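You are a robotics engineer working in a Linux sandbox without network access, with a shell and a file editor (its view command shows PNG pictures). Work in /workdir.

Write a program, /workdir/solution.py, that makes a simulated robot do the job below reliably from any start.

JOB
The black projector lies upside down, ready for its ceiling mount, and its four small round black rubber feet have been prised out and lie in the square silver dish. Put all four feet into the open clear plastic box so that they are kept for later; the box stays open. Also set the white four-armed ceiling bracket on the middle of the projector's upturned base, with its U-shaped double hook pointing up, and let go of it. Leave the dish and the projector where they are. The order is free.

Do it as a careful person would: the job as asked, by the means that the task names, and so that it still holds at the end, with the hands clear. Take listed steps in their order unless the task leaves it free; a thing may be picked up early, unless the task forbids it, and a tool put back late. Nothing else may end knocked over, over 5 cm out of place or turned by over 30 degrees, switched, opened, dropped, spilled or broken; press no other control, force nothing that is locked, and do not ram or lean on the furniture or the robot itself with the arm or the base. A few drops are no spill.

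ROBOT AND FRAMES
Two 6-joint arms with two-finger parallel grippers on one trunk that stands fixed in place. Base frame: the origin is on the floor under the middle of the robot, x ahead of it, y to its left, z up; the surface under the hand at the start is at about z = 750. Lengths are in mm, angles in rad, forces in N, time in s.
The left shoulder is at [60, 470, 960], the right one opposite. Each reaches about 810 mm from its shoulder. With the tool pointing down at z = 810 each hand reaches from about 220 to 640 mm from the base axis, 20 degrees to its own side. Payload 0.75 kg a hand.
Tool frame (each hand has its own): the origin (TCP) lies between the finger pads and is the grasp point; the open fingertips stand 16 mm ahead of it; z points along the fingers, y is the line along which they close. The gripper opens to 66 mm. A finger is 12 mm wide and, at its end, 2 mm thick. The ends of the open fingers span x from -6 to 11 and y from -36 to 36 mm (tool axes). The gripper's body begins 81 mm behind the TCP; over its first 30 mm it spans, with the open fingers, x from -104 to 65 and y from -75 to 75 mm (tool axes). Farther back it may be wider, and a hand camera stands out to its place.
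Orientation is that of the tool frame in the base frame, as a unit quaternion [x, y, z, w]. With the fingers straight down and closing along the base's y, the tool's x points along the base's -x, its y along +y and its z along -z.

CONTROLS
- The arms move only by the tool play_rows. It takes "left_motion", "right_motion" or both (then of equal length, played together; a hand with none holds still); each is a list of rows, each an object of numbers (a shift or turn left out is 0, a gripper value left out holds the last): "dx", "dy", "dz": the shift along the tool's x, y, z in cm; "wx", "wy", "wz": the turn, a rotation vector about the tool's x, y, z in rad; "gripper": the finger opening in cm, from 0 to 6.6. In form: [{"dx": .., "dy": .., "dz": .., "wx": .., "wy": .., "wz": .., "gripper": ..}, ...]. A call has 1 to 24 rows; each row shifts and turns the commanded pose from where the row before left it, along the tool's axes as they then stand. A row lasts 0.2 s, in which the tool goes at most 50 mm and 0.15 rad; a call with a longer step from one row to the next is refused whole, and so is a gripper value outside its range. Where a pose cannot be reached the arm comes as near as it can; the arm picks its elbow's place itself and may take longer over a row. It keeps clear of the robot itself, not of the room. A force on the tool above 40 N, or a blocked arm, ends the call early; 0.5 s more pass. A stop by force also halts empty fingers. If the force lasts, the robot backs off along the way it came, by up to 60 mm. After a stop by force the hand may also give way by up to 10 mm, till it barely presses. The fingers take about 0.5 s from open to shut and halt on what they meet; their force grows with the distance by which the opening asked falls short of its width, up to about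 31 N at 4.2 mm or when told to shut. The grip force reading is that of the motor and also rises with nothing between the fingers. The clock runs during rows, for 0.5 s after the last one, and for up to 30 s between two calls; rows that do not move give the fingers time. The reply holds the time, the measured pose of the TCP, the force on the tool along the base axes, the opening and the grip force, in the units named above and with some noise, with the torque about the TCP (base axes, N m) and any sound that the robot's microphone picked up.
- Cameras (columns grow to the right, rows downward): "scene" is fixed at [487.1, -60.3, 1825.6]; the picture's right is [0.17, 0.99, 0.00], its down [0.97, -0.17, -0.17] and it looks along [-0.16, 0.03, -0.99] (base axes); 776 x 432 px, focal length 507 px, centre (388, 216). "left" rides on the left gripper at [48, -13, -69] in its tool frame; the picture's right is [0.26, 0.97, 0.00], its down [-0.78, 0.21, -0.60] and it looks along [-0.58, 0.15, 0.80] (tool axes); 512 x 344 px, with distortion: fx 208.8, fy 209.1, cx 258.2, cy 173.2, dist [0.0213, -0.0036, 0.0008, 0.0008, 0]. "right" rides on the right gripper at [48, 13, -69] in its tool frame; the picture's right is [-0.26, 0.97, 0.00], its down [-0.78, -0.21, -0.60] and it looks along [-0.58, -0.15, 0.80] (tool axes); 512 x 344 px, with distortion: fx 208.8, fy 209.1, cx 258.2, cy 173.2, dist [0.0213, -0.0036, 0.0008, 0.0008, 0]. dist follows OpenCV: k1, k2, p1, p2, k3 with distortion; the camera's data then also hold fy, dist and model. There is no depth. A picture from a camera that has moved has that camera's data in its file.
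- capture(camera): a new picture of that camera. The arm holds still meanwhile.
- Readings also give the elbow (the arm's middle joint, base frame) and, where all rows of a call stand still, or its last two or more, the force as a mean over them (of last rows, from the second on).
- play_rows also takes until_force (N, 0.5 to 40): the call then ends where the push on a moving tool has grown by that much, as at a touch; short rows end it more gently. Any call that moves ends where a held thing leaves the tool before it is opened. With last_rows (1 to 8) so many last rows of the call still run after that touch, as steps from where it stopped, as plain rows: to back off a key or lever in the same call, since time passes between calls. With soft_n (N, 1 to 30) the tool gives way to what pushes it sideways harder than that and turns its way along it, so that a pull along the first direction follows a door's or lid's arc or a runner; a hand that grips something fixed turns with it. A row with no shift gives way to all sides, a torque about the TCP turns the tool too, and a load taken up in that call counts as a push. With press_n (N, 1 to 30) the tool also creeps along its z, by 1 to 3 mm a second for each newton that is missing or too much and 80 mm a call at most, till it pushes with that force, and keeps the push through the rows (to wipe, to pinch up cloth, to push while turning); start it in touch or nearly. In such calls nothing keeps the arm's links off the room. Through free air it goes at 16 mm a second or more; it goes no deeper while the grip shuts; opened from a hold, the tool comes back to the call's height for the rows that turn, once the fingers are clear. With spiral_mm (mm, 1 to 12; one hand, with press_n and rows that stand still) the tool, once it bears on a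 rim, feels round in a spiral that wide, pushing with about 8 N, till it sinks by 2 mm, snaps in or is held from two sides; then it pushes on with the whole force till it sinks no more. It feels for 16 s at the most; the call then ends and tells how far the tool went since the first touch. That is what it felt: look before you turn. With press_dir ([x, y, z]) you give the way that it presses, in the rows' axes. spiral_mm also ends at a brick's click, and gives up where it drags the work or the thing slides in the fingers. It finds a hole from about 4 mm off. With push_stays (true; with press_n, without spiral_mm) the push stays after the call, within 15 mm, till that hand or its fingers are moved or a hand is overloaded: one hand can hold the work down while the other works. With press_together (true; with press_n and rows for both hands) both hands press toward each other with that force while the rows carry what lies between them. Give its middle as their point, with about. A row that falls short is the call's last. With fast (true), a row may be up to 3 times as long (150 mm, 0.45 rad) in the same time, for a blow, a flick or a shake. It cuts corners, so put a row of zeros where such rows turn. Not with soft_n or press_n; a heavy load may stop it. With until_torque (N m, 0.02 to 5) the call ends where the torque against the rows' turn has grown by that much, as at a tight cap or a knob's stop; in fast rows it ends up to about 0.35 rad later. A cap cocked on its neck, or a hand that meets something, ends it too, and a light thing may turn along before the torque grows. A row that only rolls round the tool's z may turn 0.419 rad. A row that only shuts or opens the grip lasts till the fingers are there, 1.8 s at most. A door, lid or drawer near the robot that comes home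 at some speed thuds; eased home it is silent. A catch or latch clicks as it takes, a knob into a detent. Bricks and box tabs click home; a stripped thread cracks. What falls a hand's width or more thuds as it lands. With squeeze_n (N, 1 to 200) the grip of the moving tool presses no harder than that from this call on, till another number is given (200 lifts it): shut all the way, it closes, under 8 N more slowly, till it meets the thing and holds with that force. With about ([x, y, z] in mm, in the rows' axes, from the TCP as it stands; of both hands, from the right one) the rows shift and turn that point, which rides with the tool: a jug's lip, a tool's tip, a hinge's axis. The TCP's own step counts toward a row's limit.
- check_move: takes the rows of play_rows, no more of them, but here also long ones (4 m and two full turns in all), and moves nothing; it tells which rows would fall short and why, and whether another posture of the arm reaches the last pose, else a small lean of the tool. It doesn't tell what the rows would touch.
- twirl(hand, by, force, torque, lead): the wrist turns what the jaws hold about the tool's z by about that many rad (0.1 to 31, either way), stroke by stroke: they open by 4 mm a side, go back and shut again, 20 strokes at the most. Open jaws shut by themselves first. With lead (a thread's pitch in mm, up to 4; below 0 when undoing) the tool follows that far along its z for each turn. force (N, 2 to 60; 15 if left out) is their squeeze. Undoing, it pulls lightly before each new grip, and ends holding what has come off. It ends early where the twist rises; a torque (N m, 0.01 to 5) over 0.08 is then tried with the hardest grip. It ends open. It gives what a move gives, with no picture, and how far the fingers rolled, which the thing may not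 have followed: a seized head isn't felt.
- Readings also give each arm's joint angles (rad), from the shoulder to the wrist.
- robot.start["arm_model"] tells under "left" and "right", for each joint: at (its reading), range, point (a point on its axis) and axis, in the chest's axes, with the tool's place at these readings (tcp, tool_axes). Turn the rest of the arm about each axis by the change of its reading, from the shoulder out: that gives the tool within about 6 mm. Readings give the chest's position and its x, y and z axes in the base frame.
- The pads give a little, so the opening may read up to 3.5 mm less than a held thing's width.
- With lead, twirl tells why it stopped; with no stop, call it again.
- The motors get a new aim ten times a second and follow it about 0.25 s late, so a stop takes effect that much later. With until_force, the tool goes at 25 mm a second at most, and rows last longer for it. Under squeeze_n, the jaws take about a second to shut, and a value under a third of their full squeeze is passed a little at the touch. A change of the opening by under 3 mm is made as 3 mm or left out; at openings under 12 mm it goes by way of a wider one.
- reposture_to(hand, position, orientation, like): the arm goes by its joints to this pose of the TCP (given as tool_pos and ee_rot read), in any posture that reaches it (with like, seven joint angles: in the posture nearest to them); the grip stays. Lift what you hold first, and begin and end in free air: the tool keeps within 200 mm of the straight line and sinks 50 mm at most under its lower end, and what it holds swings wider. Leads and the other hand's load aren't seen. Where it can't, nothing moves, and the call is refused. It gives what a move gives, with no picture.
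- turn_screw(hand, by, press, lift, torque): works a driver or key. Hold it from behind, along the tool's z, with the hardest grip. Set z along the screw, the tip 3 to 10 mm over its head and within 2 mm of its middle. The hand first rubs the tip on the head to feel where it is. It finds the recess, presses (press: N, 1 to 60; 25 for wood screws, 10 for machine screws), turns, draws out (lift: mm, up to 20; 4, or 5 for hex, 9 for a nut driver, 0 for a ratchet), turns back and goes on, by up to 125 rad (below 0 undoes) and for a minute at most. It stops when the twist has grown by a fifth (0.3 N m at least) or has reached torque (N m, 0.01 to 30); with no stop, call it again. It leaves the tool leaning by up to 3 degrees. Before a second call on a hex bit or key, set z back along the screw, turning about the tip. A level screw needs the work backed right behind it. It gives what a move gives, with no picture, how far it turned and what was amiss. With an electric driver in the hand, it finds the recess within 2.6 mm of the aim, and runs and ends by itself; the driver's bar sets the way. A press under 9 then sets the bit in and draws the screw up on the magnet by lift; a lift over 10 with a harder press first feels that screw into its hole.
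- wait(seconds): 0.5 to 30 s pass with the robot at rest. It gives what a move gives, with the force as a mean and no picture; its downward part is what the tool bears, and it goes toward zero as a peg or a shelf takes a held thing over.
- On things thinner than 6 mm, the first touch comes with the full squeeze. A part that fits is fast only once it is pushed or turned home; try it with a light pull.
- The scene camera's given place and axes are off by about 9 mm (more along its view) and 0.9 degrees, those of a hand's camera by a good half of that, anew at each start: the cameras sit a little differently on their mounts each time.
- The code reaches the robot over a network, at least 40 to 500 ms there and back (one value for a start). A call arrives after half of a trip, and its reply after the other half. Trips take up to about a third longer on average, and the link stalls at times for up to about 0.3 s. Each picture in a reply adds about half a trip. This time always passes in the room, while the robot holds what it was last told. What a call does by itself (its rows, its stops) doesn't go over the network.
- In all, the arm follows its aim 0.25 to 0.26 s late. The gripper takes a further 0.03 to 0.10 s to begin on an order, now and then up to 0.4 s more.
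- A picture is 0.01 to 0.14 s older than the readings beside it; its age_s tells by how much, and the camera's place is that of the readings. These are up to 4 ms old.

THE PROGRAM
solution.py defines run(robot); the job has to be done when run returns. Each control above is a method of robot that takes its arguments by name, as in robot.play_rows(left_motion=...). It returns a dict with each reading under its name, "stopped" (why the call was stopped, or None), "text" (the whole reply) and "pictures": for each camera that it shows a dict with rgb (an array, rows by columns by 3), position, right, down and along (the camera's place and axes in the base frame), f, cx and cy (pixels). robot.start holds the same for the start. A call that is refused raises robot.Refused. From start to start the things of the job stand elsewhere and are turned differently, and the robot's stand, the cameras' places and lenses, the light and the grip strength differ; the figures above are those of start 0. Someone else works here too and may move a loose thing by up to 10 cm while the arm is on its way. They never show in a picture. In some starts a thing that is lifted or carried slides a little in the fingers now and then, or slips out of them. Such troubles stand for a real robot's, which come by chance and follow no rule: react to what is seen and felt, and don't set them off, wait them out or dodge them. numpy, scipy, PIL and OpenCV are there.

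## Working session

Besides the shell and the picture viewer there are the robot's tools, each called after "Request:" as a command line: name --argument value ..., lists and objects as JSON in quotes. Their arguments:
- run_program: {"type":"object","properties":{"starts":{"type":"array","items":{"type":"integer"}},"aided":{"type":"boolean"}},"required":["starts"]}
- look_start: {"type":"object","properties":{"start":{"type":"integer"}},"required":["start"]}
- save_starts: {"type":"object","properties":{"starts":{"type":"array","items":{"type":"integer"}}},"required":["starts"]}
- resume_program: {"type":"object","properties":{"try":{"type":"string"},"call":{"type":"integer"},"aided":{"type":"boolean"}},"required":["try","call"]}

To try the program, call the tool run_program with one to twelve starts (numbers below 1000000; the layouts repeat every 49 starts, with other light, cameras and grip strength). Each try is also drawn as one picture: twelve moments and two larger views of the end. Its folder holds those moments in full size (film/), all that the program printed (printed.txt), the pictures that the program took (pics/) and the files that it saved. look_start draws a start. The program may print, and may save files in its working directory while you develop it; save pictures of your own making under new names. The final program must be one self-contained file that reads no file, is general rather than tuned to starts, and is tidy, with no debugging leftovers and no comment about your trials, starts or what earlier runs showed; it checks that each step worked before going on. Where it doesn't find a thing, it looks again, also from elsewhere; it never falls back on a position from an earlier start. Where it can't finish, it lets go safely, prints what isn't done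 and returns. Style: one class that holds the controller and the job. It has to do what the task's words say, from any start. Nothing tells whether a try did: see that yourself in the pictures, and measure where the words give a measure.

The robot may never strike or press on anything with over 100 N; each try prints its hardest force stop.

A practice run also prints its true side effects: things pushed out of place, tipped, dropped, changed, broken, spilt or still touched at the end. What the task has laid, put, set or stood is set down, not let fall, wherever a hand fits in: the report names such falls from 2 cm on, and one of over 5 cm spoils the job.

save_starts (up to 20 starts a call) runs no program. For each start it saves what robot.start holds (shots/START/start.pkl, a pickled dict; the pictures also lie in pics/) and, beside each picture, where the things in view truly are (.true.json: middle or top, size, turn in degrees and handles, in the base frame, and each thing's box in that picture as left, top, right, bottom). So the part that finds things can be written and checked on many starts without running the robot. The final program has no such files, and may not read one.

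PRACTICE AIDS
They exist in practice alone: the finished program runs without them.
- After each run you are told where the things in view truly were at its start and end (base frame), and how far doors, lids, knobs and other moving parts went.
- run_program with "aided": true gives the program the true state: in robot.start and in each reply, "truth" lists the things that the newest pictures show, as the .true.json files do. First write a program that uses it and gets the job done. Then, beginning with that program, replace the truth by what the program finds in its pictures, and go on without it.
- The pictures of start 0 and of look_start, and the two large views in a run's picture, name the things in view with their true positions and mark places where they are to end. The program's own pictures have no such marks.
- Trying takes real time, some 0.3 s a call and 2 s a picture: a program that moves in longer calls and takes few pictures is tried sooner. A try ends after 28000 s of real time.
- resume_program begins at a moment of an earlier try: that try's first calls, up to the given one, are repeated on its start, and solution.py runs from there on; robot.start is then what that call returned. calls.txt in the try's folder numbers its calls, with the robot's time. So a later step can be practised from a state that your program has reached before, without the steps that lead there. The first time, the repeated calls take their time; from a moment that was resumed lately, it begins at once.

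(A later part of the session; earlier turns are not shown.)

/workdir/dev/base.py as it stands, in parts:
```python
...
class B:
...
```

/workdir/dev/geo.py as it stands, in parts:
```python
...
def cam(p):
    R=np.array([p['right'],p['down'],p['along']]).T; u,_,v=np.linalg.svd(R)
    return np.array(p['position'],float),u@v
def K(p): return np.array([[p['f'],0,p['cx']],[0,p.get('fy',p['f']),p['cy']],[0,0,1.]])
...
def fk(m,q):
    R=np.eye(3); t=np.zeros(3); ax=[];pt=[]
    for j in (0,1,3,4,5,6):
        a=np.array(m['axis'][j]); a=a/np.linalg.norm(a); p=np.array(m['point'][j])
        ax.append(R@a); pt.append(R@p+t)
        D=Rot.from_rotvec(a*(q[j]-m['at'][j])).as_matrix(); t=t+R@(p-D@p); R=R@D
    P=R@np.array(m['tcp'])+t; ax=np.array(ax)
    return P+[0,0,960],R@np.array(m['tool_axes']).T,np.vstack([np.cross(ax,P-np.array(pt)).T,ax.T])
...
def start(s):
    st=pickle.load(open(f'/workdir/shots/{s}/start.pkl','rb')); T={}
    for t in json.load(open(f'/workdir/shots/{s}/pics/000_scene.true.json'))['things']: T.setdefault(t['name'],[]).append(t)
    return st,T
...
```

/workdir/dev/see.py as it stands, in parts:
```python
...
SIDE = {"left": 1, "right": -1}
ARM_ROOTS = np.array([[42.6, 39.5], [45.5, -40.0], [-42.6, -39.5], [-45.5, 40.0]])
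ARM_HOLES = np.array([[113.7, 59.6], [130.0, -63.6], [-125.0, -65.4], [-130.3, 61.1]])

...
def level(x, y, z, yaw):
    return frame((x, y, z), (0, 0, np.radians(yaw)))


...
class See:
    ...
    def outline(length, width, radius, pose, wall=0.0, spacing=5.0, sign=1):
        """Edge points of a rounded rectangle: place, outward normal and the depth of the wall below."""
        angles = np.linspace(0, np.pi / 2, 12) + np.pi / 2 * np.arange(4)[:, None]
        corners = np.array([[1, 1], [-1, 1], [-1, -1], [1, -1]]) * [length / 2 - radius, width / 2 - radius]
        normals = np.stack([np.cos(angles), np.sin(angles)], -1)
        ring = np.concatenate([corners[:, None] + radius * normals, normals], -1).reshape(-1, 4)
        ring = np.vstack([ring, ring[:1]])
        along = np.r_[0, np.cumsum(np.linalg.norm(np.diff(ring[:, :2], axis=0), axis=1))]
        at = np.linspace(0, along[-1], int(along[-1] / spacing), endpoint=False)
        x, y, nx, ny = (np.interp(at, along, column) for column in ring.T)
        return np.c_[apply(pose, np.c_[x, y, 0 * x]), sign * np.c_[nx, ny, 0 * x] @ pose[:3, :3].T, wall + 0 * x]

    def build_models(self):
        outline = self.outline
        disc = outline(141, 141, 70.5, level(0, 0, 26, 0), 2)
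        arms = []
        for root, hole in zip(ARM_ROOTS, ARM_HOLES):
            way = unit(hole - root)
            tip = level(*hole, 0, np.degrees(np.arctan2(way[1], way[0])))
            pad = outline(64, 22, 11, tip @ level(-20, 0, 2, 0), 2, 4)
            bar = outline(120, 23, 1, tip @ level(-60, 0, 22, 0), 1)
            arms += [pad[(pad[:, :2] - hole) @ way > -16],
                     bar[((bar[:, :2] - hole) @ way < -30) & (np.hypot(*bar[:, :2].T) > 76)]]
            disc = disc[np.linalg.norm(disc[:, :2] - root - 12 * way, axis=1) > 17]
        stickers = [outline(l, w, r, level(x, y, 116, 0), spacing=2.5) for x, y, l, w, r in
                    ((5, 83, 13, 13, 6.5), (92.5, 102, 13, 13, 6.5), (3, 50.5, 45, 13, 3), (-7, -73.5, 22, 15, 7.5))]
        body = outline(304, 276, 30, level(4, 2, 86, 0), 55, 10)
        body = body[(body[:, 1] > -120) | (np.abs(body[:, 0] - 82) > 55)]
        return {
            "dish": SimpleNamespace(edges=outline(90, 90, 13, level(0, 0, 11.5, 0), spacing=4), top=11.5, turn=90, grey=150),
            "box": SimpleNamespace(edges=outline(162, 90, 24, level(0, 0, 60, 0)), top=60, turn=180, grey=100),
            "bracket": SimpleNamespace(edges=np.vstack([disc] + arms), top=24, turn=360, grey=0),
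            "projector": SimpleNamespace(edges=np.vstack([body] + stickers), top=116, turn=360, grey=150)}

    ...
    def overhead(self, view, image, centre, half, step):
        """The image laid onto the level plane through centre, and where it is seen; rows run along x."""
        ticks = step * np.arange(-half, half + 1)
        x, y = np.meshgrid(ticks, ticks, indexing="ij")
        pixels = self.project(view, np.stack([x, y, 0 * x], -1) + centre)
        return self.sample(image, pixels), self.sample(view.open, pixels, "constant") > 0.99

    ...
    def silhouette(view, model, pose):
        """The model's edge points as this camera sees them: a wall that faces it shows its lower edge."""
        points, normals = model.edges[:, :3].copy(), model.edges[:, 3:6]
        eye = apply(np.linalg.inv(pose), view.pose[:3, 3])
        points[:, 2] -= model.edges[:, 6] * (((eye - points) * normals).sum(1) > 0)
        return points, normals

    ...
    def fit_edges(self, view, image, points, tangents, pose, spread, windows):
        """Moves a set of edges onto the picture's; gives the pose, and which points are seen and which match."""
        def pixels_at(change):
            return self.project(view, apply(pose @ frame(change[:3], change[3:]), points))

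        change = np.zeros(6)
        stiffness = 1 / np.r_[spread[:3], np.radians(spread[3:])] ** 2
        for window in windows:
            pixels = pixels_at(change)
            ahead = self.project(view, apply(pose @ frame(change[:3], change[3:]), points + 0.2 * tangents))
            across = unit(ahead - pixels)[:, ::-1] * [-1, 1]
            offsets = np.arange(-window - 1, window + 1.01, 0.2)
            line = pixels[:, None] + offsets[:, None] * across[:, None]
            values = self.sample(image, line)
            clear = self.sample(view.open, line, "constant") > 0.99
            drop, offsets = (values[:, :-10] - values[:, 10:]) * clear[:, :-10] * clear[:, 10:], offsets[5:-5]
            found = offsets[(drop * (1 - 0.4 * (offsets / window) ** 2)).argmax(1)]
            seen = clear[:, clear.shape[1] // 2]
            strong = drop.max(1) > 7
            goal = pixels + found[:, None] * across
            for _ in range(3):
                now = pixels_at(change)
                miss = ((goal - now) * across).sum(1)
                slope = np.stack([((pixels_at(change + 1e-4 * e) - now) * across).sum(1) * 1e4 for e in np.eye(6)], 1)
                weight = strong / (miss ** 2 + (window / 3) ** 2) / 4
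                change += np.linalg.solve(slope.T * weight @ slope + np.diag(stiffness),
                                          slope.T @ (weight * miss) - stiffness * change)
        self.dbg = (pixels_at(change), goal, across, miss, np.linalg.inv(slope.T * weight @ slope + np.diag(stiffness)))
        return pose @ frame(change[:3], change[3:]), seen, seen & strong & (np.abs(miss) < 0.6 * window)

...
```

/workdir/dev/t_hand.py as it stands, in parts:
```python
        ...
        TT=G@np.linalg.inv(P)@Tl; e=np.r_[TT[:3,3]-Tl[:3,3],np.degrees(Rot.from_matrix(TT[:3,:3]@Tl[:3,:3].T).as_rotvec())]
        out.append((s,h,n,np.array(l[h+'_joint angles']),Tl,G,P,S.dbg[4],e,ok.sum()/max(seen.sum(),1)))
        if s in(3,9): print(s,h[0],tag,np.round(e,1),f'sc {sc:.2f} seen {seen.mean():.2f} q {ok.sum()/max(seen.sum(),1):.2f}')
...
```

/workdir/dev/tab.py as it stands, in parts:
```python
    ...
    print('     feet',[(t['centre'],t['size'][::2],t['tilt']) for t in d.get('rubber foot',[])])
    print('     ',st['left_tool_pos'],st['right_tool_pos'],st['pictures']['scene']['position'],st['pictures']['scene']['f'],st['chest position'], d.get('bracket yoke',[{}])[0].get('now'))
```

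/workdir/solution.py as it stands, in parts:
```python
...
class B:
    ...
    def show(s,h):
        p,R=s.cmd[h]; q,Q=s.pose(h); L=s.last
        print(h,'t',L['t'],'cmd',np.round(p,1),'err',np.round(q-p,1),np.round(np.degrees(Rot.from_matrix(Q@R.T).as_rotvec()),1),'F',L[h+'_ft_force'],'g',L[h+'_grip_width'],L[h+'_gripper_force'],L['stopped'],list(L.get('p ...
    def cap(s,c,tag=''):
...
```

```bash
cd /workdir && python3 - <<'E'
s=open('dev/see.py').read()
s=s.replace("[[42.6, 39.5], [45.5, -40.0], [-42.6, -39.5], [-45.5, 40.0]]","[[41.6, 40.0], [44.5, -39.6], [-41.6, -39.4], [-44.8, 40.0]]")
s=s.replace("[[113.7, 59.6], [130.0, -63.6], [-125.0, -65.4], [-130.3, 61.1]]","[[113.0, 61.4], [129.8, -62.0], [-124.5, -65.4], [-130.0, 62.0]]")
s=s.replace("outline(141, 141, 70.5, level(0, 0, 26, 0), 2)","outline(142, 142, 71, level(0, 0, 26, 0), 2)")
s=s.replace("outline(64, 22, 11, tip","outline(63, 21, 10.5, tip").replace("outline(120, 23, 1, tip","outline(120, 21, 1, tip")
s=s.replace("goal = pixels + found[:, None] * across","goal = pixels + (found[:, None] - (0.4 if image.max() > 0 else 0)) * across")
open('dev/see.py','w').write(s)
E
export OMP_NUM_THREADS=1; python3 dev/t_hand.py >/dev/null; cat > dev/t_off.py <<'E'
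import sys; sys.path.insert(0,'/workdir/dev')
from geo import *
out=pickle.load(open('/tmp/hand.pkl','rb'))
sk=lambda v:np.cross(np.eye(3),v)
for s in (1,3,9,10,25,27):
  st,T=start(s)
  for h in('right','left'):
    D=[o for o in out if o[0]==s and o[1]==h and o[2]!='projector' and o[9]>.74]
    for mode in('const','joint'):
        H=np.zeros((6,6)); b=np.zeros(6); JJ=[]
        for _,_,n,q,Tl,G,P,C,e,ql in D:
            J=fk(st['arm_model'][h],q)[2] if mode=='joint' else np.diag([200,200,200,1,1,1.])
            A=np.eye(6); A[:3,3:]=-sk(Tl[:3,3]-P[:3,3]); B=np.kron(np.eye(2),P[:3,:3]); Cc=A@B@C@B.T@A.T+np.diag([1,1,1,1e-4/2,1e-4/2,1e-4/2])
            W=np.linalg.inv(Cc); y=e*[1,1,1,.01745,.01745,.01745]; H+=J.T@W@J; b+=J.T@W@y; JJ.append((J,y,W))
        x=np.linalg.solve(H+np.eye(6)/.05**2,b); r=np.array([y-J@x for J,y,W in JJ]); chi=np.mean([a@W@a for a,(J,y,W) in zip(r,JJ)])
        print(s,h[0],len(D),mode,'rms',np.round(np.sqrt((r**2).mean(0))*[1,1,1,57,57,57],1),'chi',round(chi,1),np.round(np.degrees(x),1) if mode=='joint' else '',end='   |   ' if mode=='const' else '\n')
E
python3 dev/t_off.py
```

```text
1 r 9 const rms [1.5 1.  0.6 0.7 1.  0.6] chi 3.8    |   1 r 9 joint rms [1.2 1.2 0.8 0.7 1.1 0.5] chi 4.2 [-0.5  0.1 -0.4  0.6  0.9 -1.1]
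1 l 5 const rms [5.4 1.6 2.  0.9 0.9 0.7] chi 12.3    |   1 l 5 joint rms [2.5 2.  1.6 0.6 0.7 0.4] chi 3.6 [ 2.2 -0.6  0.8 -4.4 -1.8 -0.8]
3 r 9 const rms [5.6 2.4 1.3 2.1 1.7 0.9] chi 46.5    |   3 r 9 joint rms [1.2 1.1 1.4 1.2 1.3 0.5] chi 5.4 [-1.8 -0.1 -0.3  3.9  1.7  0.2]
3 l 5 const rms [0.5 2.  2.1 0.3 0.2 0.3] chi 4.3    |   3 l 5 joint rms [0.9 1.3 1.1 0.4 0.2 0.2] chi 1.5 [-0.4 -1.5  1.9  1.8 -1.7  1.5]
9 r 9 const rms [2.1 2.4 1.6 1.4 1.6 1.2] chi 33.2    |   9 r 9 joint rms [0.7 1.1 1.3 0.8 0.9 0.4] chi 3.8 [ 0.3  0.6 -1.3 -1.5  2.1  3.8]
9 l 5 const rms [7.1 1.7 2.2 1.1 1.1 0.9] chi 32.7    |   9 l 5 joint rms [3.5 2.5 2.5 0.6 1.  0.3] chi 8.3 [ 2.   0.7 -0.8 -6.  -0.3  0.2]
10 r 10 const rms [2.4 3.9 1.6 1.7 1.2 0.5] chi 14.2    |   10 r 10 joint rms [1.6 1.7 1.5 1.  0.9 0.4] chi 7.2 [-0.2 -0.6  0.6  1.3 -0.8  4.7]
10 l 5 const rms [1.5 2.2 1.4 0.4 0.3 0.3] chi 4.9    |   10 l 5 joint rms [1.3 2.2 1.1 0.4 0.3 0.3] chi 2.6 [ 0.5 -1.4  2.2 -0.1 -3.   2.1]
25 r 8 const rms [3.2 2.1 2.6 1.1 0.8 0.3] chi 11.7    |   25 r 8 joint rms [0.8 1.7 1.8 0.9 0.3 0.3] chi 4.0 [ 0.6  0.4 -0.3 -3.   0.7 -4.8]
25 l 5 const rms [4.7 0.7 2.1 0.7 0.5 0.8] chi 18.3    |   25 l 5 joint rms [1.9 2.1 1.7 0.7 0.6 0.4] chi 4.0 [ 2.  -0.6  1.1 -4.2 -2.4  2.9]
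27 r 9 const rms [5.7 1.3 1.8 1.7 1.2 0.3] chi 30.8    |   27 r 9 joint rms [1.6 1.7 1.2 0.4 1.1 0.5] chi 5.5 [ 1.2 -0.3  0.5 -2.6 -1.3 -3.9]
27 l 5 const rms [0.9 2.2 2.1 0.4 1.  0.5] chi 11.7    |   27 l 5 joint rms [1.1 1.1 0.9 0.2 0.3 0.2] chi 1.6 [-0.3 -1.3  1.7  1.6 -1.8 -3.2]
```

```bash
cd /workdir && cat > src.py <<'E'
"""Puts four rubber feet into the clear box and sets the ceiling bracket on the upturned projector.

Lengths are in mm, poses are 4 x 4 matrices in the base frame, yaws and leans are in degrees.
"""
from types import SimpleNamespace

import cv2
import numpy as np
from scipy.ndimage import map_coordinates
from scipy.spatial.transform import Rotation

TABLE = 750.0
FEET = 4

# The arms. Joints: waist, shoulder, elbow, forearm roll, wrist bend, wrist roll.
SIDES = {"right": -1, "left": 1}
UPPER_ARM, FOREARM, HAND, CRANK = 305.8, 300.0, 199.7, 0.196
SAG = np.array([0, -0.012, 0, 0, 0, 0])
FRICTION = np.array([0.005, 0.018, 0.009, 0.008, 0.008, 0.008])
WIDE, NARROW = 66.0, 22.0
TIP = np.array([4.45, 0, 16.3])

# The things, each in a frame under its middle.
FLOORS = {"dish": 4.0, "box": 3.0}
BOX_SPOTS = ((15, 7), (-15, -7), (15, -7), (-15, 7))
ARM_ROOTS = np.array([[41.6, 40.0], [44.5, -39.6], [-41.6, -39.4], [-44.8, 40.0]])
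ARM_HOLES = np.array([[113.0, 61.4], [129.8, -62.0], [-124.5, -65.4], [-130.0, 62.0]])
HOOK_GRIP, HOOK_YAW = (0, 0, 52), 113.8
SEAT = (0, 12, 116)
STICKERS = ((5, 83, 13, 13, 6.5), (92.5, 102, 13, 13, 6.5), (3, 50.5, 45, 13, 3), (-7, -73.5, 22, 15, 7.5))
# Rounded blocks: x, y, length, width, corner radius, height.
BLOCKS = {"dish": ((0, 0, 90, 90, 13, 12),),
          "box": ((0, 0, 162, 90, 24, 61),),
          "bracket": ((0, 0, 142, 142, 71, 28), (0, 0, 50, 50, 25, 80)),
          "projector": ((4, 2, 308, 280, 30, 98), (2, 14, 270, 210, 20, 116), (82, -108, 96, 116, 8, 120))}


def frame(position=(0, 0, 0), turn=(0, 0, 0)):
    """Poses from positions and rotation vectors."""
    position, turn = np.broadcast_arrays(np.asarray(position, float), np.asarray(turn, float))
    pose = np.tile(np.eye(4), position.shape[:-1] + (1, 1))
    pose[..., :3, :3] = Rotation.from_rotvec(turn.reshape(-1, 3).copy()).as_matrix().reshape(turn.shape + (3,))
    pose[..., :3, 3] = position
    return pose


def level(position, yaw):
    return frame(position, np.multiply.outer(np.radians(yaw), [0, 0, 1]))


def raised(pose, height):
    return frame((0, 0, height)) @ pose


def change(start, end):
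    """Shift and rotation vector from one pose to another, in the axes of the first."""
    step = np.linalg.inv(start) @ end
    return np.r_[step[:3, 3], Rotation.from_matrix(step[:3, :3]).as_rotvec()]


def apply(pose, points):
    moved = np.asarray(points, float) @ np.swapaxes(pose[..., :3, :3], -1, -2)
    return moved + (pose[:3, 3] if pose.ndim == 2 else pose[..., None, :3, 3])


def yaw_of(pose):
    return np.degrees(np.arctan2(pose[1, 0] - pose[0, 1], pose[0, 0] + pose[1, 1]))


def wrap(angle, period=360):
    return (angle + period / 2) % period - period / 2


def unit(vectors):
    return vectors / (np.linalg.norm(vectors, axis=-1, keepdims=True) + 1e-9)


def combinations(*choices):
    return [axis.ravel() for axis in np.meshgrid(*choices, indexing="ij")]


DOWN = frame(turn=(0, np.pi, 0))


class ProjectorJob:
    """The arm controller, the picture reading and the job itself."""

    def __init__(self, robot):
        self.robot = robot
        self.reading = robot.start
        self.models = self.build_models()
        self.arms = [self.build_arm(name) for name in SIDES]
        self.things = {}
        self.scene = None
        self.feet_in_box = 0
        # A Kalman filter holds the joints' offsets, the scene camera's error and the things' places.
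        self.errors = np.zeros((3, 6))
        joints = np.radians([1.3, 1.0, 1.3, 3.5, 2.2, 3.5])
        self.doubt = np.diag(np.r_[joints, joints, 7, 7, 14, np.radians([0.7] * 3), np.zeros(3 * len(BLOCKS))] ** 2)

    # ------------------------------------------------------------------ kinematics

    def build_arm(self, name):
        side = SIDES[name]
        shoulder = np.add(self.reading["arm_model"][name]["point"][1], self.reading["chest position"])
        arm = SimpleNamespace(name=name, index=list(SIDES).index(name), side=side, shoulder=shoulder, mount_share=0.0,
                              lag=np.array([SAG - FRICTION, SAG + FRICTION]), parked=False)
        arm.command = self.joints(arm)
        camera = self.given_pose(self.reading["pictures"][name])
        arm.given_mount = arm.mount = np.linalg.inv(self.forward(arm, arm.command)) @ camera
        return arm

    def joints(self, arm):
        angles = np.delete(self.reading[arm.name + "_joint angles"], 2)
        return angles * [-arm.side, 1, 1, -arm.side, 1, -arm.side] + [0, CRANK, -CRANK, 0, 0, 0]

    def tool(self, arm):
        """Where the hand truly is, as far as the pictures have shown."""
        return self.forward(arm, self.joints(arm) + self.errors[arm.index])

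    def opening(self, arm):
        return self.reading[arm.name + "_grip_width"]

    @staticmethod
    def forward(arm, joints):
        pose = frame(arm.shoulder)
        for angle, axis, length in zip(joints.T, (2, 1, 1, 2, 1, 2), (0, UPPER_ARM, FOREARM, 0, HAND, 0)):
            pose = pose @ frame(turn=np.multiply.outer(angle, np.eye(3)[axis])) @ frame((0, 0, length))
        return pose

    @staticmethod
    def inverse(arm, poses):
        """Joint angles with the elbow up; the elbow comes out straight where a pose is too far."""
        x, y, z = (poses[..., :3, 3] - HAND * poses[..., :3, 2] - arm.shoulder).T
        square = x * x + y * y + z * z - UPPER_ARM ** 2 - FOREARM ** 2
        waist, elbow = np.arctan2(y, x), np.arccos(np.clip(square / (2 * UPPER_ARM * FOREARM), -1, 1))
        shoulder = np.arctan2(np.hypot(x, y), z) - np.arctan2(np.sin(elbow), UPPER_ARM / FOREARM + np.cos(elbow))
        undo = frame(turn=np.multiply.outer(shoulder + elbow, [0, -1, 0])) @ level((0, 0, 0), -np.degrees(waist))
        wrist = undo @ poses
        return np.stack([waist, shoulder, elbow, np.arctan2(wrist[..., 1, 2], wrist[..., 0, 2]),
                         np.arccos(np.clip(wrist[..., 2, 2], -1, 1)),
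                         np.arctan2(wrist[..., 2, 1], -wrist[..., 2, 0])], -1)

    def strain(self, arm, poses):
        """0 for a pose that the arm takes with ease, more near its limits, infinite beyond them."""
        waist, _, elbow, forearm, bend, roll = self.inverse(arm, poses).T
        room = np.array([(elbow - 0.46) / 0.3, (2.65 - elbow) / 0.2, (bend - 0.25) / 0.3, (2.1 - bend) / 0.2,
                         (2.4 - abs(forearm)) / 0.8, (2.8 - abs(roll)) / 0.8, (1.8 - abs(waist)) / 0.2])
        return self.shortfall(room).sum(0)

    @staticmethod
    def shortfall(room):
        return np.where(room < 0, np.inf, np.clip(1 - room, 0, 1) ** 2)

    @staticmethod
    def hand_pose(point, yaw, lean=0.0, toward=None, grip=TIP):
        """The pose that brings the tool's point `grip` to `point`, fingers down but leaning toward a heading."""
        heading = np.radians(yaw if toward is None else toward)
        axis = np.stack([np.sin(heading), -np.cos(heading), 0 * heading], -1)
        leaning = frame(point, axis * np.radians(lean)[..., None])
        return leaning @ level((0, 0, 0), yaw) @ DOWN @ frame(-np.asarray(grip))

    @staticmethod
    def heading(arm, point):
        return np.degrees(np.arctan2(point[1] - arm.shoulder[1], point[0] - arm.shoulder[0]))

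    def path(self, arm, start, end, count=40):
        """Poses between two, with the wrist going round the shoulder and the hand keeping its lean."""
        ends = []
        for pose in (start, end):
            wrist, yaw = apply(pose, (0, 0, -HAND)), yaw_of(pose @ DOWN)
            heading = self.heading(arm, wrist)
            ends.append([heading, np.hypot(*(wrist - arm.shoulder)[:2]), wrist[2] - arm.shoulder[2],
                         wrap(yaw - heading), *change(level(wrist, yaw), pose @ DOWN)[3:]])
        steps = np.linspace(*ends, count)
        return (level(arm.shoulder, steps[:, 0]) @ level(steps[:, [1, 1, 2]] * [1, 0, 1], steps[:, 3])
                @ frame(turn=steps[:, 4:]) @ DOWN @ frame((0, 0, HAND)))

    # ------------------------------------------------------------------ motion

    def play(self, arm, rows):
        """Plays rows. After a stop the command goes on from where the arm has got to."""
        arm.parked = False
        for first in range(0, len(rows), 24):
            self.reading = self.robot.play_rows(**{arm.name + "_motion": rows[first:first + 24]})
            if self.reading["stopped"] or any("out of reach" in key for key in self.reading):
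                arm.command = self.joints(arm)
                return False
        return True

    def rows_along(self, arm, commands, speed):
        """Rows that lead evenly through a series of joint commands."""
        poses = self.forward(arm, commands)
        steps = np.array([change(a, b) for a, b in zip(poses, poses[1:])])
        shares = np.maximum(np.linalg.norm(steps[:, :3], axis=1) / speed, np.linalg.norm(steps[:, 3:], axis=1) / 0.11)
        along = np.r_[0, np.cumsum(shares + 1e-6)]
        stops = np.linspace(0, along[-1], int(along[-1]) + 2)
        poses = self.forward(arm, np.stack([np.interp(stops, along, joint) for joint in commands.T], 1))
        return [dict(zip(("dx", "dy", "dz", "wx", "wy", "wz"), (change(a, b) / [10, 10, 10, 1, 1, 1]).tolist()))
                for a, b in zip(poses, poses[1:])]

    def move(self, arm, *goals, speed=36.0, opening=None, free=True):
        """Moves through the goals. Each joint is led by the lag that its friction causes, as learnt in free air."""
        poses = np.vstack([self.path(arm, a, b) for a, b in zip((self.tool(arm),) + goals, goals)])
        angles = np.unwrap(self.inverse(arm, poses), axis=0) - self.errors[arm.index]
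        angles[:, 2] = np.maximum(angles[:, 2], 0.42)
        sense, commands = np.zeros(6), [arm.command]
        for before, after in zip(angles, angles[1:]):
            sense = np.clip(sense + (after - before) / 0.0015, -1, 1)
            commands.append(after + arm.lag[0] * (1 - sense) / 2 + arm.lag[1] * (1 + sense) / 2)
        arm.command = angles[-1] + arm.lag.mean(0)
        rows = self.rows_along(arm, np.array(commands), speed) + [{"dx": 0.0}] * 2
        rows += self.rows_along(arm, np.array([commands[-1], arm.command]), 36.0)
        if opening is not None:
            rows[0]["gripper"] = opening / 10
        if not self.play(arm, rows):
            return False
        if free:
            short = np.clip(angles[-1] - self.joints(arm), -0.05, 0.05)
            used = arm.lag.mean(0) + sense * np.ptp(arm.lag, axis=0) / 2 + short
            half = np.clip(np.ptp(arm.lag, axis=0) / 2 + sense * short / 2, 0.3 * FRICTION, 2 * FRICTION)
            arm.lag = used + half * np.array([-1 - sense, 1 - sense])
        return True

    def settle(self, arm, goal, within):
        """Repeats a short move till the hand is at the goal; tells whether it got near."""
        for _ in range(4):
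            if self.miss(arm, goal) < within:
                return True
            if not self.move(arm, goal, speed=15.0):
                return False
        return self.miss(arm, goal) < 3 * within

    def miss(self, arm, goal):
        step = change(goal @ frame(TIP), self.tool(arm) @ frame(TIP))
        return np.linalg.norm(np.r_[goal[:3, :3] @ step[:3] * [1, 1, 0.4], 50 * step[3:]])

    def travel(self, arm, goal, opening=None):
        """Goes to the goal over whatever stands between."""
        start = self.tool(arm)
        fingertips = apply(self.path(arm, start, goal), [TIP])
        height = self.tallest_near(fingertips, 70) + 40
        over = [raised(pose, max(0, height - pose[2, 3])) for pose in (start, goal)]
        return self.move(arm, *over, goal, opening=opening)

    def lift(self, arm, height):
        return self.move(arm, raised(self.tool(arm), height), speed=20.0)

    def touch_down(self, arm, goal, slack):
        """Lowers the hand in small steps till it bears on something; tells whether that was at the goal's height."""
        for depth in np.arange(0, slack + 6, 3.0):
            if not self.move(arm, raised(goal, -depth), speed=10.0, free=False):
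                return False
            above = self.tool(arm)[2, 3] - goal[2, 3]
            if depth > 0 and above + depth > 3.5:
                return above < slack
        return True

    def grip(self, arm, opening):
        self.play(arm, [{"gripper": opening / 10}, {"dx": 0.0}])
        return self.opening(arm)

    def park(self, arm):
        if not arm.parked:
            rest = self.hand_pose(arm.shoulder + [200, 140 * arm.side, 90], 20 * arm.side)
            start = self.tool(arm)
            arm.parked = self.move(arm, raised(start, max(0, TABLE + 190 - start[2, 3])), rest)

    # ------------------------------------------------------------------ room to move

    def outside(self, name, block, points):
        """How far the points lie outside a block of a thing, seen from above."""
        x, y, length, width, radius, _ = block
        local = apply(np.linalg.inv(self.things[name]), points)[..., :2]
        over = np.abs(local - [x, y]) - [length / 2 - radius, width / 2 - radius]
        return np.linalg.norm(np.maximum(over, 0), axis=-1) + np.minimum(over.max(-1), 0) - radius

    def within(self, name, point):
        return self.outside(name, BLOCKS[name][0], point) < 0

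    def gap(self, points, names):
        """The distance of the points from the named things."""
        return np.min([np.maximum(self.outside(name, block, points), points[..., 2] - self.things[name][2, 3] - block[5])
                       for name in names for block in BLOCKS[name]], 0)

    def tallest_near(self, points, margin, names=tuple(BLOCKS)):
        return max([TABLE + 25] + [self.things[name][2, 3] + block[5] for name in names for block in BLOCKS[name]
                                   if name in self.things and self.outside(name, block, points).min() < margin])

    def crowding(self, poses, opening, names):
        """0 where the hand has room beside the named things, more as it nears them, infinite where it hits."""
        rings = [((-20, 20), opening / 2 + 28, -40), ((-8, 14), opening / 2 + 11, -5), ((65,), 35, -56),
                 ((-104, -70), 30, -81), ((-35, 35), 75, -81), ((65,), 35, -111), ((-35, 35), 75, -111),
                 ((-40, 40), 40, -160)]
        points = [(x, side * y, z) for xs, y, z in rings for x in xs for side in (-1, 0, 1)]
        return self.shortfall((self.gap(apply(poses, points), names).min(-1) - 3) / 20)

    def best_pose(self, arm, poses, cost, opening, names):
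        """The cheapest pose that the arm can take without hitting the named things, or None."""
        cost = cost + self.strain(arm, poses) + self.crowding(poses, opening, names)
        return poses[cost.argmin()] if np.isfinite(cost.min()) else None

    # ------------------------------------------------------------------ pictures

    @staticmethod
    def given_pose(picture):
        u, _, v = np.linalg.svd(np.array([picture["right"], picture["down"], picture["along"]], float).T)
        pose = frame(picture["position"])
        pose[:3, :3] = u @ v
        return pose

    def look(self, arm=None):
        """A new picture from a hand's camera, or from the scene camera."""
        camera = arm.name if arm else "scene"
        picture = self.robot.capture(camera=camera)["pictures"][camera]
        red, green, blue = cv2.split(cv2.GaussianBlur(np.asarray(picture["rgb"], np.float32), (0, 0), 0.6))
        view = SimpleNamespace(
            arm=arm, index=arm.index if arm else 2, given=self.given_pose(picture),
            focal=np.array([picture["f"], picture.get("fy", picture["f"])]), centre=(picture["cx"], picture["cy"]),
            dist=picture.get("dist", np.zeros(5)), light=np.maximum(red, blue), pale=green - 0.45 * red,
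            redness=(red - green) / (red + 20), clear=np.ones(red.shape, np.uint8))
        if arm:
            view.joints = self.inverse(arm, view.given @ np.linalg.inv(arm.given_mount))
            if self.opening(arm) > 0.9 * WIDE and arm.mount_share < 0.9:
                self.find_mount(view)
            self.hide_fingers(view)
        view.clear[cv2.dilate(np.uint8(blue > 1.3 * red + 25), np.ones((9, 9))) > 0] = 0
        view.pose = self.camera_pose(view, self.errors[view.index])
        return view

    def camera_pose(self, view, error):
        if view.arm:
            return self.forward(view.arm, view.joints + error) @ view.arm.mount
        return view.given @ frame(error[:3], error[3:])

    @staticmethod
    def project(view, points):
        local = (points - view.pose[:3, 3]) @ view.pose[:3, :3]
        x, y = (local[..., axis] / np.maximum(local[..., 2], 1.0) for axis in (0, 1))
        k1, k2, p1, p2 = view.dist[:4]
        r = np.minimum(x * x + y * y, 4)
        gain = 1 + k1 * r + k2 * r * r + np.clip(2 * p1 * y + 2 * p2 * x, -0.1, 0.1)
        return np.stack([x * gain + p2 * r, y * gain + p1 * r], -1) * view.focal + view.centre

    @staticmethod
    def sample(image, pixels, mode="nearest"):
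        return map_coordinates(image, [pixels[..., 1], pixels[..., 0]], np.float32, order=1, mode=mode)

    @staticmethod
    def cast(view, points, height):
        """Where the camera's rays through the points meet a level plane."""
        eye = view.pose[:3, 3]
        return eye + (points - eye) * (height - eye[2]) / (points - eye)[..., 2:]

    @staticmethod
    def ground(centre, half, step):
        x, y = step * np.mgrid[-half:half + 1, -half:half + 1]
        return np.stack([x, y, 0 * x], -1) + centre

    def overhead(self, view, image, ground):
        """The image laid onto a level grid of points, and where it is seen."""
        pixels = self.project(view, ground)
        return self.sample(image, pixels), self.sample(view.clear, pixels, "constant") > 0.99

    def edges_in(self, view, pose, points, tangents):
        """The pixels of edge points, and the outward direction at each."""
        pixels = self.project(view, apply(pose, points))
        return pixels, unit(self.project(view, apply(pose, points + 0.2 * tangents)) - pixels)[:, ::-1] * [-1, 1]

    def fit_edges(self, view, image, points, tangents, pose, spread, bloom=0.0):
        """Moves edges, bright inside, onto those of the image, as far as the covariance `spread` lets them."""
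        def moved(by):
            return pose @ frame(by[:3], by[3:])

        shift, stiffness = np.zeros(6), np.linalg.inv(spread)
        for window in (10, 7, 5, 3, 2, 2) if view.arm else (4, 3, 2, 2):
            pixels, across = self.edges_in(view, moved(shift), points, tangents)
            offsets = np.arange(-window, window + 0.01, 0.2)
            line = pixels[:, None] + offsets[:, None] * across[:, None]
            clear = self.sample(view.clear, line, "constant") > 0.99
            drop = (self.sample(image, line - across[:, None]) - self.sample(image, line + across[:, None])) * clear
            found = pixels + across * offsets[(drop * (1 - 0.4 * (offsets / window) ** 2)).argmax(1), None]
            seen = clear[:, len(offsets) // 2]
            strong = seen & (drop.max(1) > 7)
            for _ in range(3):
                now, *near = (self.project(view, apply(moved(shift + 1e-4 * e), points)) for e in np.eye(7, 6, -1))
                miss = ((found - now) * across).sum(1) - bloom
                slope = ((near - now) * across).sum(-1) * 1e4
                weighted = slope * strong / (miss ** 2 + (window / 3) ** 2) / 4
                shift += np.linalg.solve(weighted @ slope.T + stiffness, weighted @ miss - stiffness * shift)
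        fall = [self.sample(image, found - 1.5 * e) - self.sample(image, found + 1.5 * e) for e in np.eye(2)]
        matched = strong & (np.abs(miss) < 1.3) & ((unit(np.stack(fall, 1)) * across).sum(1) > 0.9)
        return SimpleNamespace(pose=moved(shift), seen=seen.mean(), matched=matched.mean(),
                               noise=np.linalg.inv(weighted @ slope.T + 1e-3 * stiffness))

    def find_mount(self, view):
        """Finds how the camera sits on the hand from the outline of the open fingers."""
        arm, points, tangents = view.arm, [], []
        outline = (((-0.63, 0), (-0.358, 0.097, -1), np.linspace(2, 45, 16), 1),
                   ((9.46, 1), (0.19, 0.462, -1), np.linspace(14, 45, 12), -1),
                   ((9.53, 0), (0.358, 0, -1), (1.5, 3), -1),
                   ((TIP[0], 0), (1, 0, 0), np.linspace(-3, 3, 5), -1))
        for side in (-1, 1):
            for (x, y), way, stops, sense in outline:
                way = np.multiply(way, [1, side, 1])
                points += [[x, side * (self.opening(arm) / 2 + y), TIP[2]] + stop * way for stop in stops]
                tangents += [side * sense * way] * len(stops)
        view.pose = arm.given_mount
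        eye = view.pose[:3, 3]
        points, tangents = np.array(points), np.array(tangents)
        across = self.edges_in(view, frame(), points, tangents)[1]
        shifts = np.mgrid[-16:17, -16:17, -16:17].reshape(3, -1).T
        pixels = self.project(view, points + shifts[:, None])
        rise = self.sample(view.light, pixels + 2.5 * across) - self.sample(view.light, pixels - 2.5 * across)
        start = frame(eye + shifts[np.clip(rise, -20, 40).sum(1).argmax()])
        fit = self.fit_edges(view, -view.light, points - eye, tangents, start, np.diag([4.0] * 3 + [0.005] * 3) ** 2)
        if fit.matched > max(arm.mount_share, 0.55):
            arm.mount, arm.mount_share = frame(eye) @ np.linalg.inv(fit.pose) @ arm.given_mount, fit.matched

    def hide_fingers(self, view):
        view.pose = view.arm.mount
        inner = self.opening(view.arm) / 2
        cuts = [[(x, inner + y, TIP[2] - back) for x in (-0.7 - 0.36 * back, 9.6 + 0.2 * back) for y in (0, thick)]
                for back, thick in ((0, 2), (15, 8), (30, 15), (45, 23), (55, 45), (65, 60), (75, 60))]
        for side in (-1, 1):
            for near, far in zip(cuts, cuts[1:]):
                corners = self.project(view, np.multiply(near + far, [1, side, 1]))
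                cv2.fillConvexPoly(view.clear, cv2.convexHull(np.int32(corners.round())), 0)
        view.clear = cv2.erode(view.clear, np.ones((7, 7)))

    # ------------------------------------------------------------------ finding things

    @staticmethod
    def outline(length, width, radius, pose, wall=0.0, spacing=5.0):
        """Edge points of a rounded rectangle: place, outward normal and the depth of the wall below."""
        angles = np.linspace(0, np.pi / 2, 12) + np.pi / 2 * np.arange(4)[:, None]
        corners = np.array([[1, 1], [-1, 1], [-1, -1], [1, -1]]) * [length / 2 - radius, width / 2 - radius]
        normals = np.stack([np.cos(angles), np.sin(angles)], -1)
        ring = np.concatenate([corners[:, None] + radius * normals, normals], -1).reshape(-1, 4)
        ring = np.vstack([ring, ring[:1]])
        along = np.r_[0, np.cumsum(np.linalg.norm(np.diff(ring[:, :2], axis=0), axis=1))]
        stops = np.linspace(0, along[-1], int(along[-1] / spacing), endpoint=False)
        x, y, nx, ny = (np.interp(stops, along, column) for column in ring.T)
        return np.c_[apply(pose, np.c_[x, y, 0 * x]), np.c_[nx, ny, 0 * x] @ pose[:3, :3].T, wall + 0 * x]

    def build_models(self):
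        """For each thing its edges, their height, its symmetry and how much being less red than the table counts."""
        disc, arms = self.outline(142, 142, 71, frame((0, 0, 26)), 2), []
        for root, hole in zip(ARM_ROOTS, ARM_HOLES):
            way = unit(hole - root)
            end = level((*hole, 0), np.degrees(np.arctan2(way[1], way[0])))
            pad = self.outline(63, 21, 10.5, end @ frame((-20, 0, 2)), 2, 4)
            bar = self.outline(120, 21, 1, end @ frame((-60, 0, 22)), 1)
            arms += [pad[(pad[:, :2] - hole) @ way > -16],
                     bar[((bar[:, :2] - hole) @ way < -30) & (np.hypot(*bar[:, :2].T) > 76)]]
            disc = disc[np.linalg.norm(disc[:, :2] - root - 12 * way, axis=1) > 17]
        stickers = [self.outline(*size, frame((x, y, SEAT[2])), spacing=2.5) for x, y, *size in STICKERS]
        body = self.outline(304, 276, 30, frame((4, 2, 86)), 55, 10)
        body = body[(body[:, 1] > -120) | (np.abs(body[:, 0] - 82) > 55)]
        table = {"dish": (self.outline(90, 90, 13, frame((0, 0, 11.5)), spacing=4), 11.5, 90, 150),
                 "box": (self.outline(162, 90, 24, frame((0, 0, 60))), 60, 180, 100),
                 "bracket": (np.vstack([disc] + arms), 24, 360, 0),
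                 "projector": (np.vstack([body] + stickers), SEAT[2], 360, 150)}
        return {name: SimpleNamespace(edges=edges, top=top, period=period, grey=grey)
                for name, (edges, top, period, grey) in table.items()}

    @staticmethod
    def silhouette(view, model, pose):
        """The model's edge points as this camera sees them: a wall that faces it shows its lower edge."""
        points, normals = model.edges[:, :3].copy(), model.edges[:, 3:6]
        eye = apply(np.linalg.inv(pose), view.pose[:3, 3])
        points[:, 2] -= model.edges[:, 6] * (((eye - points) * normals).sum(1) > 0)
        return points, normals

    def search(self, view, image, model, guess, reach, swing):
        """The level pose near the guess at which the model's edges agree best with those of the image."""
        step, centre = 3.0, guess[:3, 3] + [0, 0, model.top]
        size, span = int(1.3 * np.hypot(*model.edges[:, :2].T).max() / step), int(reach / step)
        flat, seen = self.overhead(view, image, self.ground(centre, size + span, step))
        slope = np.stack(np.gradient(cv2.GaussianBlur(flat, (0, 0), 1.2)), -1)
        slope *= (cv2.erode(np.uint8(seen), np.ones((3, 3))) / np.sqrt((slope ** 2).sum(-1) + 25))[..., None]
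        best, turns = (-np.inf, guess), int(min(swing, model.period / 2) / 5)
        for yaw in yaw_of(guess) + 5 * np.arange(-turns, turns + 1):
            pose = level(guess[:3, 3], yaw)
            points, normals = self.silhouette(view, model, pose)
            cells = np.round((self.cast(view, apply(pose, points), centre[2]) - centre)[:, :2] / step).astype(int)
            template = np.zeros((2 * size + 1, 2 * size + 1, 2), np.float32)
            np.add.at(template, tuple(np.clip(cells + size, 0, 2 * size).T), -normals @ pose[:2, :3].T)
            _, score, _, (j, i) = cv2.minMaxLoc(cv2.matchTemplate(slope, template, cv2.TM_CCORR))
            if score > best[0]:
                best = (score, frame((step * (i - span), step * (j - span), 0)) @ pose)
        return best[1]

    def sensitivity(self, view, pose):
        """How each of the filter's errors would seem to move a thing at this pose in this picture."""
        effect, error = np.zeros((6, len(self.doubt))), self.errors[view.index]
        for k, nudge in enumerate(1e-4 * np.eye(6)):
            seems = view.pose @ np.linalg.inv(self.camera_pose(view, error + nudge)) @ pose
            effect[:, 6 * view.index + k] = change(pose, seems) * 1e4
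        return effect

    def match(self, view, name, guess, reach, swing=180):
        """Searches for a thing round a guess and fits its outline."""
        model = self.models[name]
        view.pose = self.camera_pose(view, self.errors[view.index])
        image = view.pale - model.grey * view.redness
        pose = self.search(view, image, model, guess, reach, swing)
        effect = self.sensitivity(view, pose)
        spread = effect @ self.doubt @ effect.T + np.diag([10, 10, 1.5, 0.01, 0.01, 0.1]) ** 2
        points, normals = self.silhouette(view, model, pose)
        return self.fit_edges(view, image, points, np.cross([0, 0, 1], normals), pose, spread, 0.4 if view.arm else 0.2)

    def learn(self, view, name, fit, height):
        """Takes a sighting into the filter. A thing that is not where it was has been moved, and starts afresh."""
        slot = self.errors.size + 3 * list(BLOCKS).index(name) + np.arange(3)
        noise = fit.noise + np.diag([0.7, 0.7, 1.0, 0.01, 0.01, 0.005]) ** 2 * (1 if view.arm else 4)
        fresh = level((*fit.pose[:2, 3], height), yaw_of(fit.pose))
        for before, drift in [(self.things.get(name), 1.5), (fresh, 100)][name not in self.things:]:
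            self.doubt[slot, slot] += np.square([drift, drift, drift / 100])
            effect = self.sensitivity(view, before)
            effect[np.ix_([0, 1, 5], slot)] = before[:3, :3].T
            surprise, spread = change(before, fit.pose), effect @ self.doubt @ effect.T + noise
            oddness = surprise @ np.linalg.solve(spread, surprise)
            if oddness < 20:
                break
        gain = self.doubt @ effect.T @ np.linalg.inv(spread)
        step = gain @ surprise
        self.doubt -= gain @ spread @ gain.T
        self.errors += step[:self.errors.size].reshape(self.errors.shape)
        self.things[name] = before
        for other, (x, y, turn) in zip(BLOCKS, step[self.errors.size:].reshape(-1, 3)):
            if other in self.things:
                self.things[other] = frame((x, y, 0)) @ self.things[other] @ frame(turn=(0, 0, turn))
        view.pose = self.camera_pose(view, self.errors[view.index])
        if view.arm:
            joints = 6 * view.index + np.arange(6)
            self.doubt[joints, joints] += np.square([0.001, 0.001, 0.002, 0.003, 0.003, 0.003])

    def observe(self, view, name):
        """Looks for a thing in a picture, first where it was, and notes where it is; tells whether it was seen."""
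        guesses = [(self.things[name], reach) for reach in (20, 140)] if name in self.things else []
        if not view.arm:
            guesses.append((frame((450, 0, TABLE)), 560))
            if name == "bracket" and "projector" in self.things:
                guesses.append((self.things["projector"] @ frame(SEAT), 120))
        best = None
        for guess, reach in guesses:
            fit = self.match(view, name, guess, reach, 10 if reach < 50 else 180)
            if fit.matched > max(0.25, 0.6 * fit.seen) and (best is None or fit.matched > best[0].matched + 0.05):
                best = fit, guess[2, 3]
                if fit.matched > max(0.4, 0.8 * fit.seen):
                    break
        if best:
            self.learn(view, name, *best)
        return best is not None

    def survey(self):
        """Clears the view and finds the things with the scene camera; gives the names of those it saw."""
        for arm in self.arms:
            self.park(arm)
        self.scene = self.look()
        return [name for name in ("projector", "dish", "box", "bracket") if self.observe(self.scene, name)]

    def look_at(self, arm, point, sight, yaw, opening=None):
        """A picture with `point` at the place `sight` of the tool frame and the hand turned near to yaw, or None."""
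        for other in self.arms:
            if other is not arm:
                self.park(other)
        turns, leans = combinations(np.arange(-180, 180, 15), np.arange(0, 41, 5))
        poses = self.hand_pose(point, yaw + turns, leans, self.heading(arm, point), sight)
        cost = np.abs(turns) / 60 + leans / 20
        pose = self.best_pose(arm, poses, cost, opening or self.opening(arm), self.things)
        return self.look(arm) if pose is not None and self.travel(arm, pose, opening) else None

    def inspect(self, arm, name, sight, yaw=None, opening=None):
        """Finds a thing with a hand's camera, if need be from other sides; gives the picture that shows it, or None."""
        for turn in (0, 40, -40):
            point = self.things[name][:3, 3] + [0, 0, self.models[name].top]
            view = self.look_at(arm, point, sight, turn + (self.heading(arm, point) if yaw is None else yaw), opening)
            if view and arm.mount_share > 0 and self.observe(view, name):
                return view
            if turn or not self.observe(self.look(), name):
                self.survey()
        return None

    def feet_in(self, view, centre, reach):
        """The places of the small round black spots that a picture shows round a point."""
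        step = 0.5 if view.arm else 1.0
        ground = self.ground((*centre[:2], TABLE + 5), int(reach / step), step)
        light, seen = self.overhead(view, view.light, ground)
        disc = cv2.getStructuringElement(cv2.MORPH_ELLIPSE, (int(20 / step) + 1,) * 2)
        shade = light / (cv2.morphologyEx(light, cv2.MORPH_CLOSE, disc) + 1)
        feet = []
        for limit in (0.62, 0.5, 0.4):
            count, labels, boxes, middles = cv2.connectedComponentsWithStats(np.uint8((shade < limit) & seen))
            for k in range(1, count):
                left, top, wide, high, area = boxes[k]
                if not 35 < area * step ** 2 < 190:
                    continue
                spot = np.argwhere(labels[top:top + high, left:left + wide] == k) + [top, left]
                short, long = 4 * step * np.sqrt(np.abs(np.linalg.eigvalsh(np.cov(spot.T))))
                place = ground[tuple(spot.T)].mean(0)
                round_ = short > 5.5 and long < 17 and area * step ** 2 > 0.92 * np.pi * short * long / 4
                black = self.sample(view.redness, self.project(view, place[None]))[0] < (0.2 if view.arm else 0.4)
                floor = TABLE + max([0] + [FLOORS[name] for name in FLOORS if self.within(name, place)])
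                place = self.cast(view, place, floor + 2.5) - [0, 0, 2.5]
                if round_ and black and all(np.linalg.norm(place - foot) > 7 for foot in feet):
                    feet.append(place)
        return [foot for foot in feet if not self.within("projector", foot) and not self.within("bracket", foot)]

    # ------------------------------------------------------------------ the feet

    def nearest_arm(self, *points):
        return min(self.arms, key=lambda arm: max(np.linalg.norm(point - arm.shoulder) for point in points))

    def in_box(self, foot):
        return self.outside("box", BLOCKS["box"][0], foot) < -10

    def foot_grasp(self, arm, foot, others):
        """A pose with the fingertips on both sides of a foot, clear of the dish's wall and of other feet."""
        heading = self.heading(arm, foot)
        turns, leans = combinations(np.arange(-120, 121, 10), np.arange(0, 36, 2.5))
        poses = self.hand_pose(foot, heading + turns, leans, heading)
        tips = apply(poses, [TIP + (x, y, 0) for x in (-5, 0, 5) for y in (-NARROW / 2 - 2, NARROW / 2 + 2)])
        room = np.abs(self.outside("dish", BLOCKS["dish"][0], tips) + 4) - 6
        for other in others:
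            room = np.minimum(room, np.linalg.norm(tips - other, axis=-1) - 5)
        cost = np.clip(3 - room.min(1), 0, 10) / 3 + np.ptp(tips[..., 2], axis=1) / 4 + np.abs(turns) / 200
        return self.best_pose(arm, poses, cost, NARROW, ("box", "bracket", "projector"))

    def pick_foot(self, arm, foot):
        """Comes down over a foot till a close look finds it under the fingers, then grips it."""
        others = []
        for _ in range(3):
            grasp = self.foot_grasp(arm, foot, others)
            if grasp is None or not self.travel(arm, raised(grasp, 22), NARROW):
                return False
            self.settle(arm, raised(grasp, 22), 3.0)
            view = self.look(arm)
            if self.within("dish", foot):
                self.observe(view, "dish")
            feet = [seen for seen in self.feet_in(view, foot, 110) if not self.in_box(seen)]
            if not feet:
                return False
            aimed = foot
            foot, *others = sorted(feet, key=lambda seen: np.linalg.norm(seen - aimed))
            if np.linalg.norm(foot - aimed) < 8:
                break
        else:
            return False
        grasp = frame(foot - aimed) @ grasp
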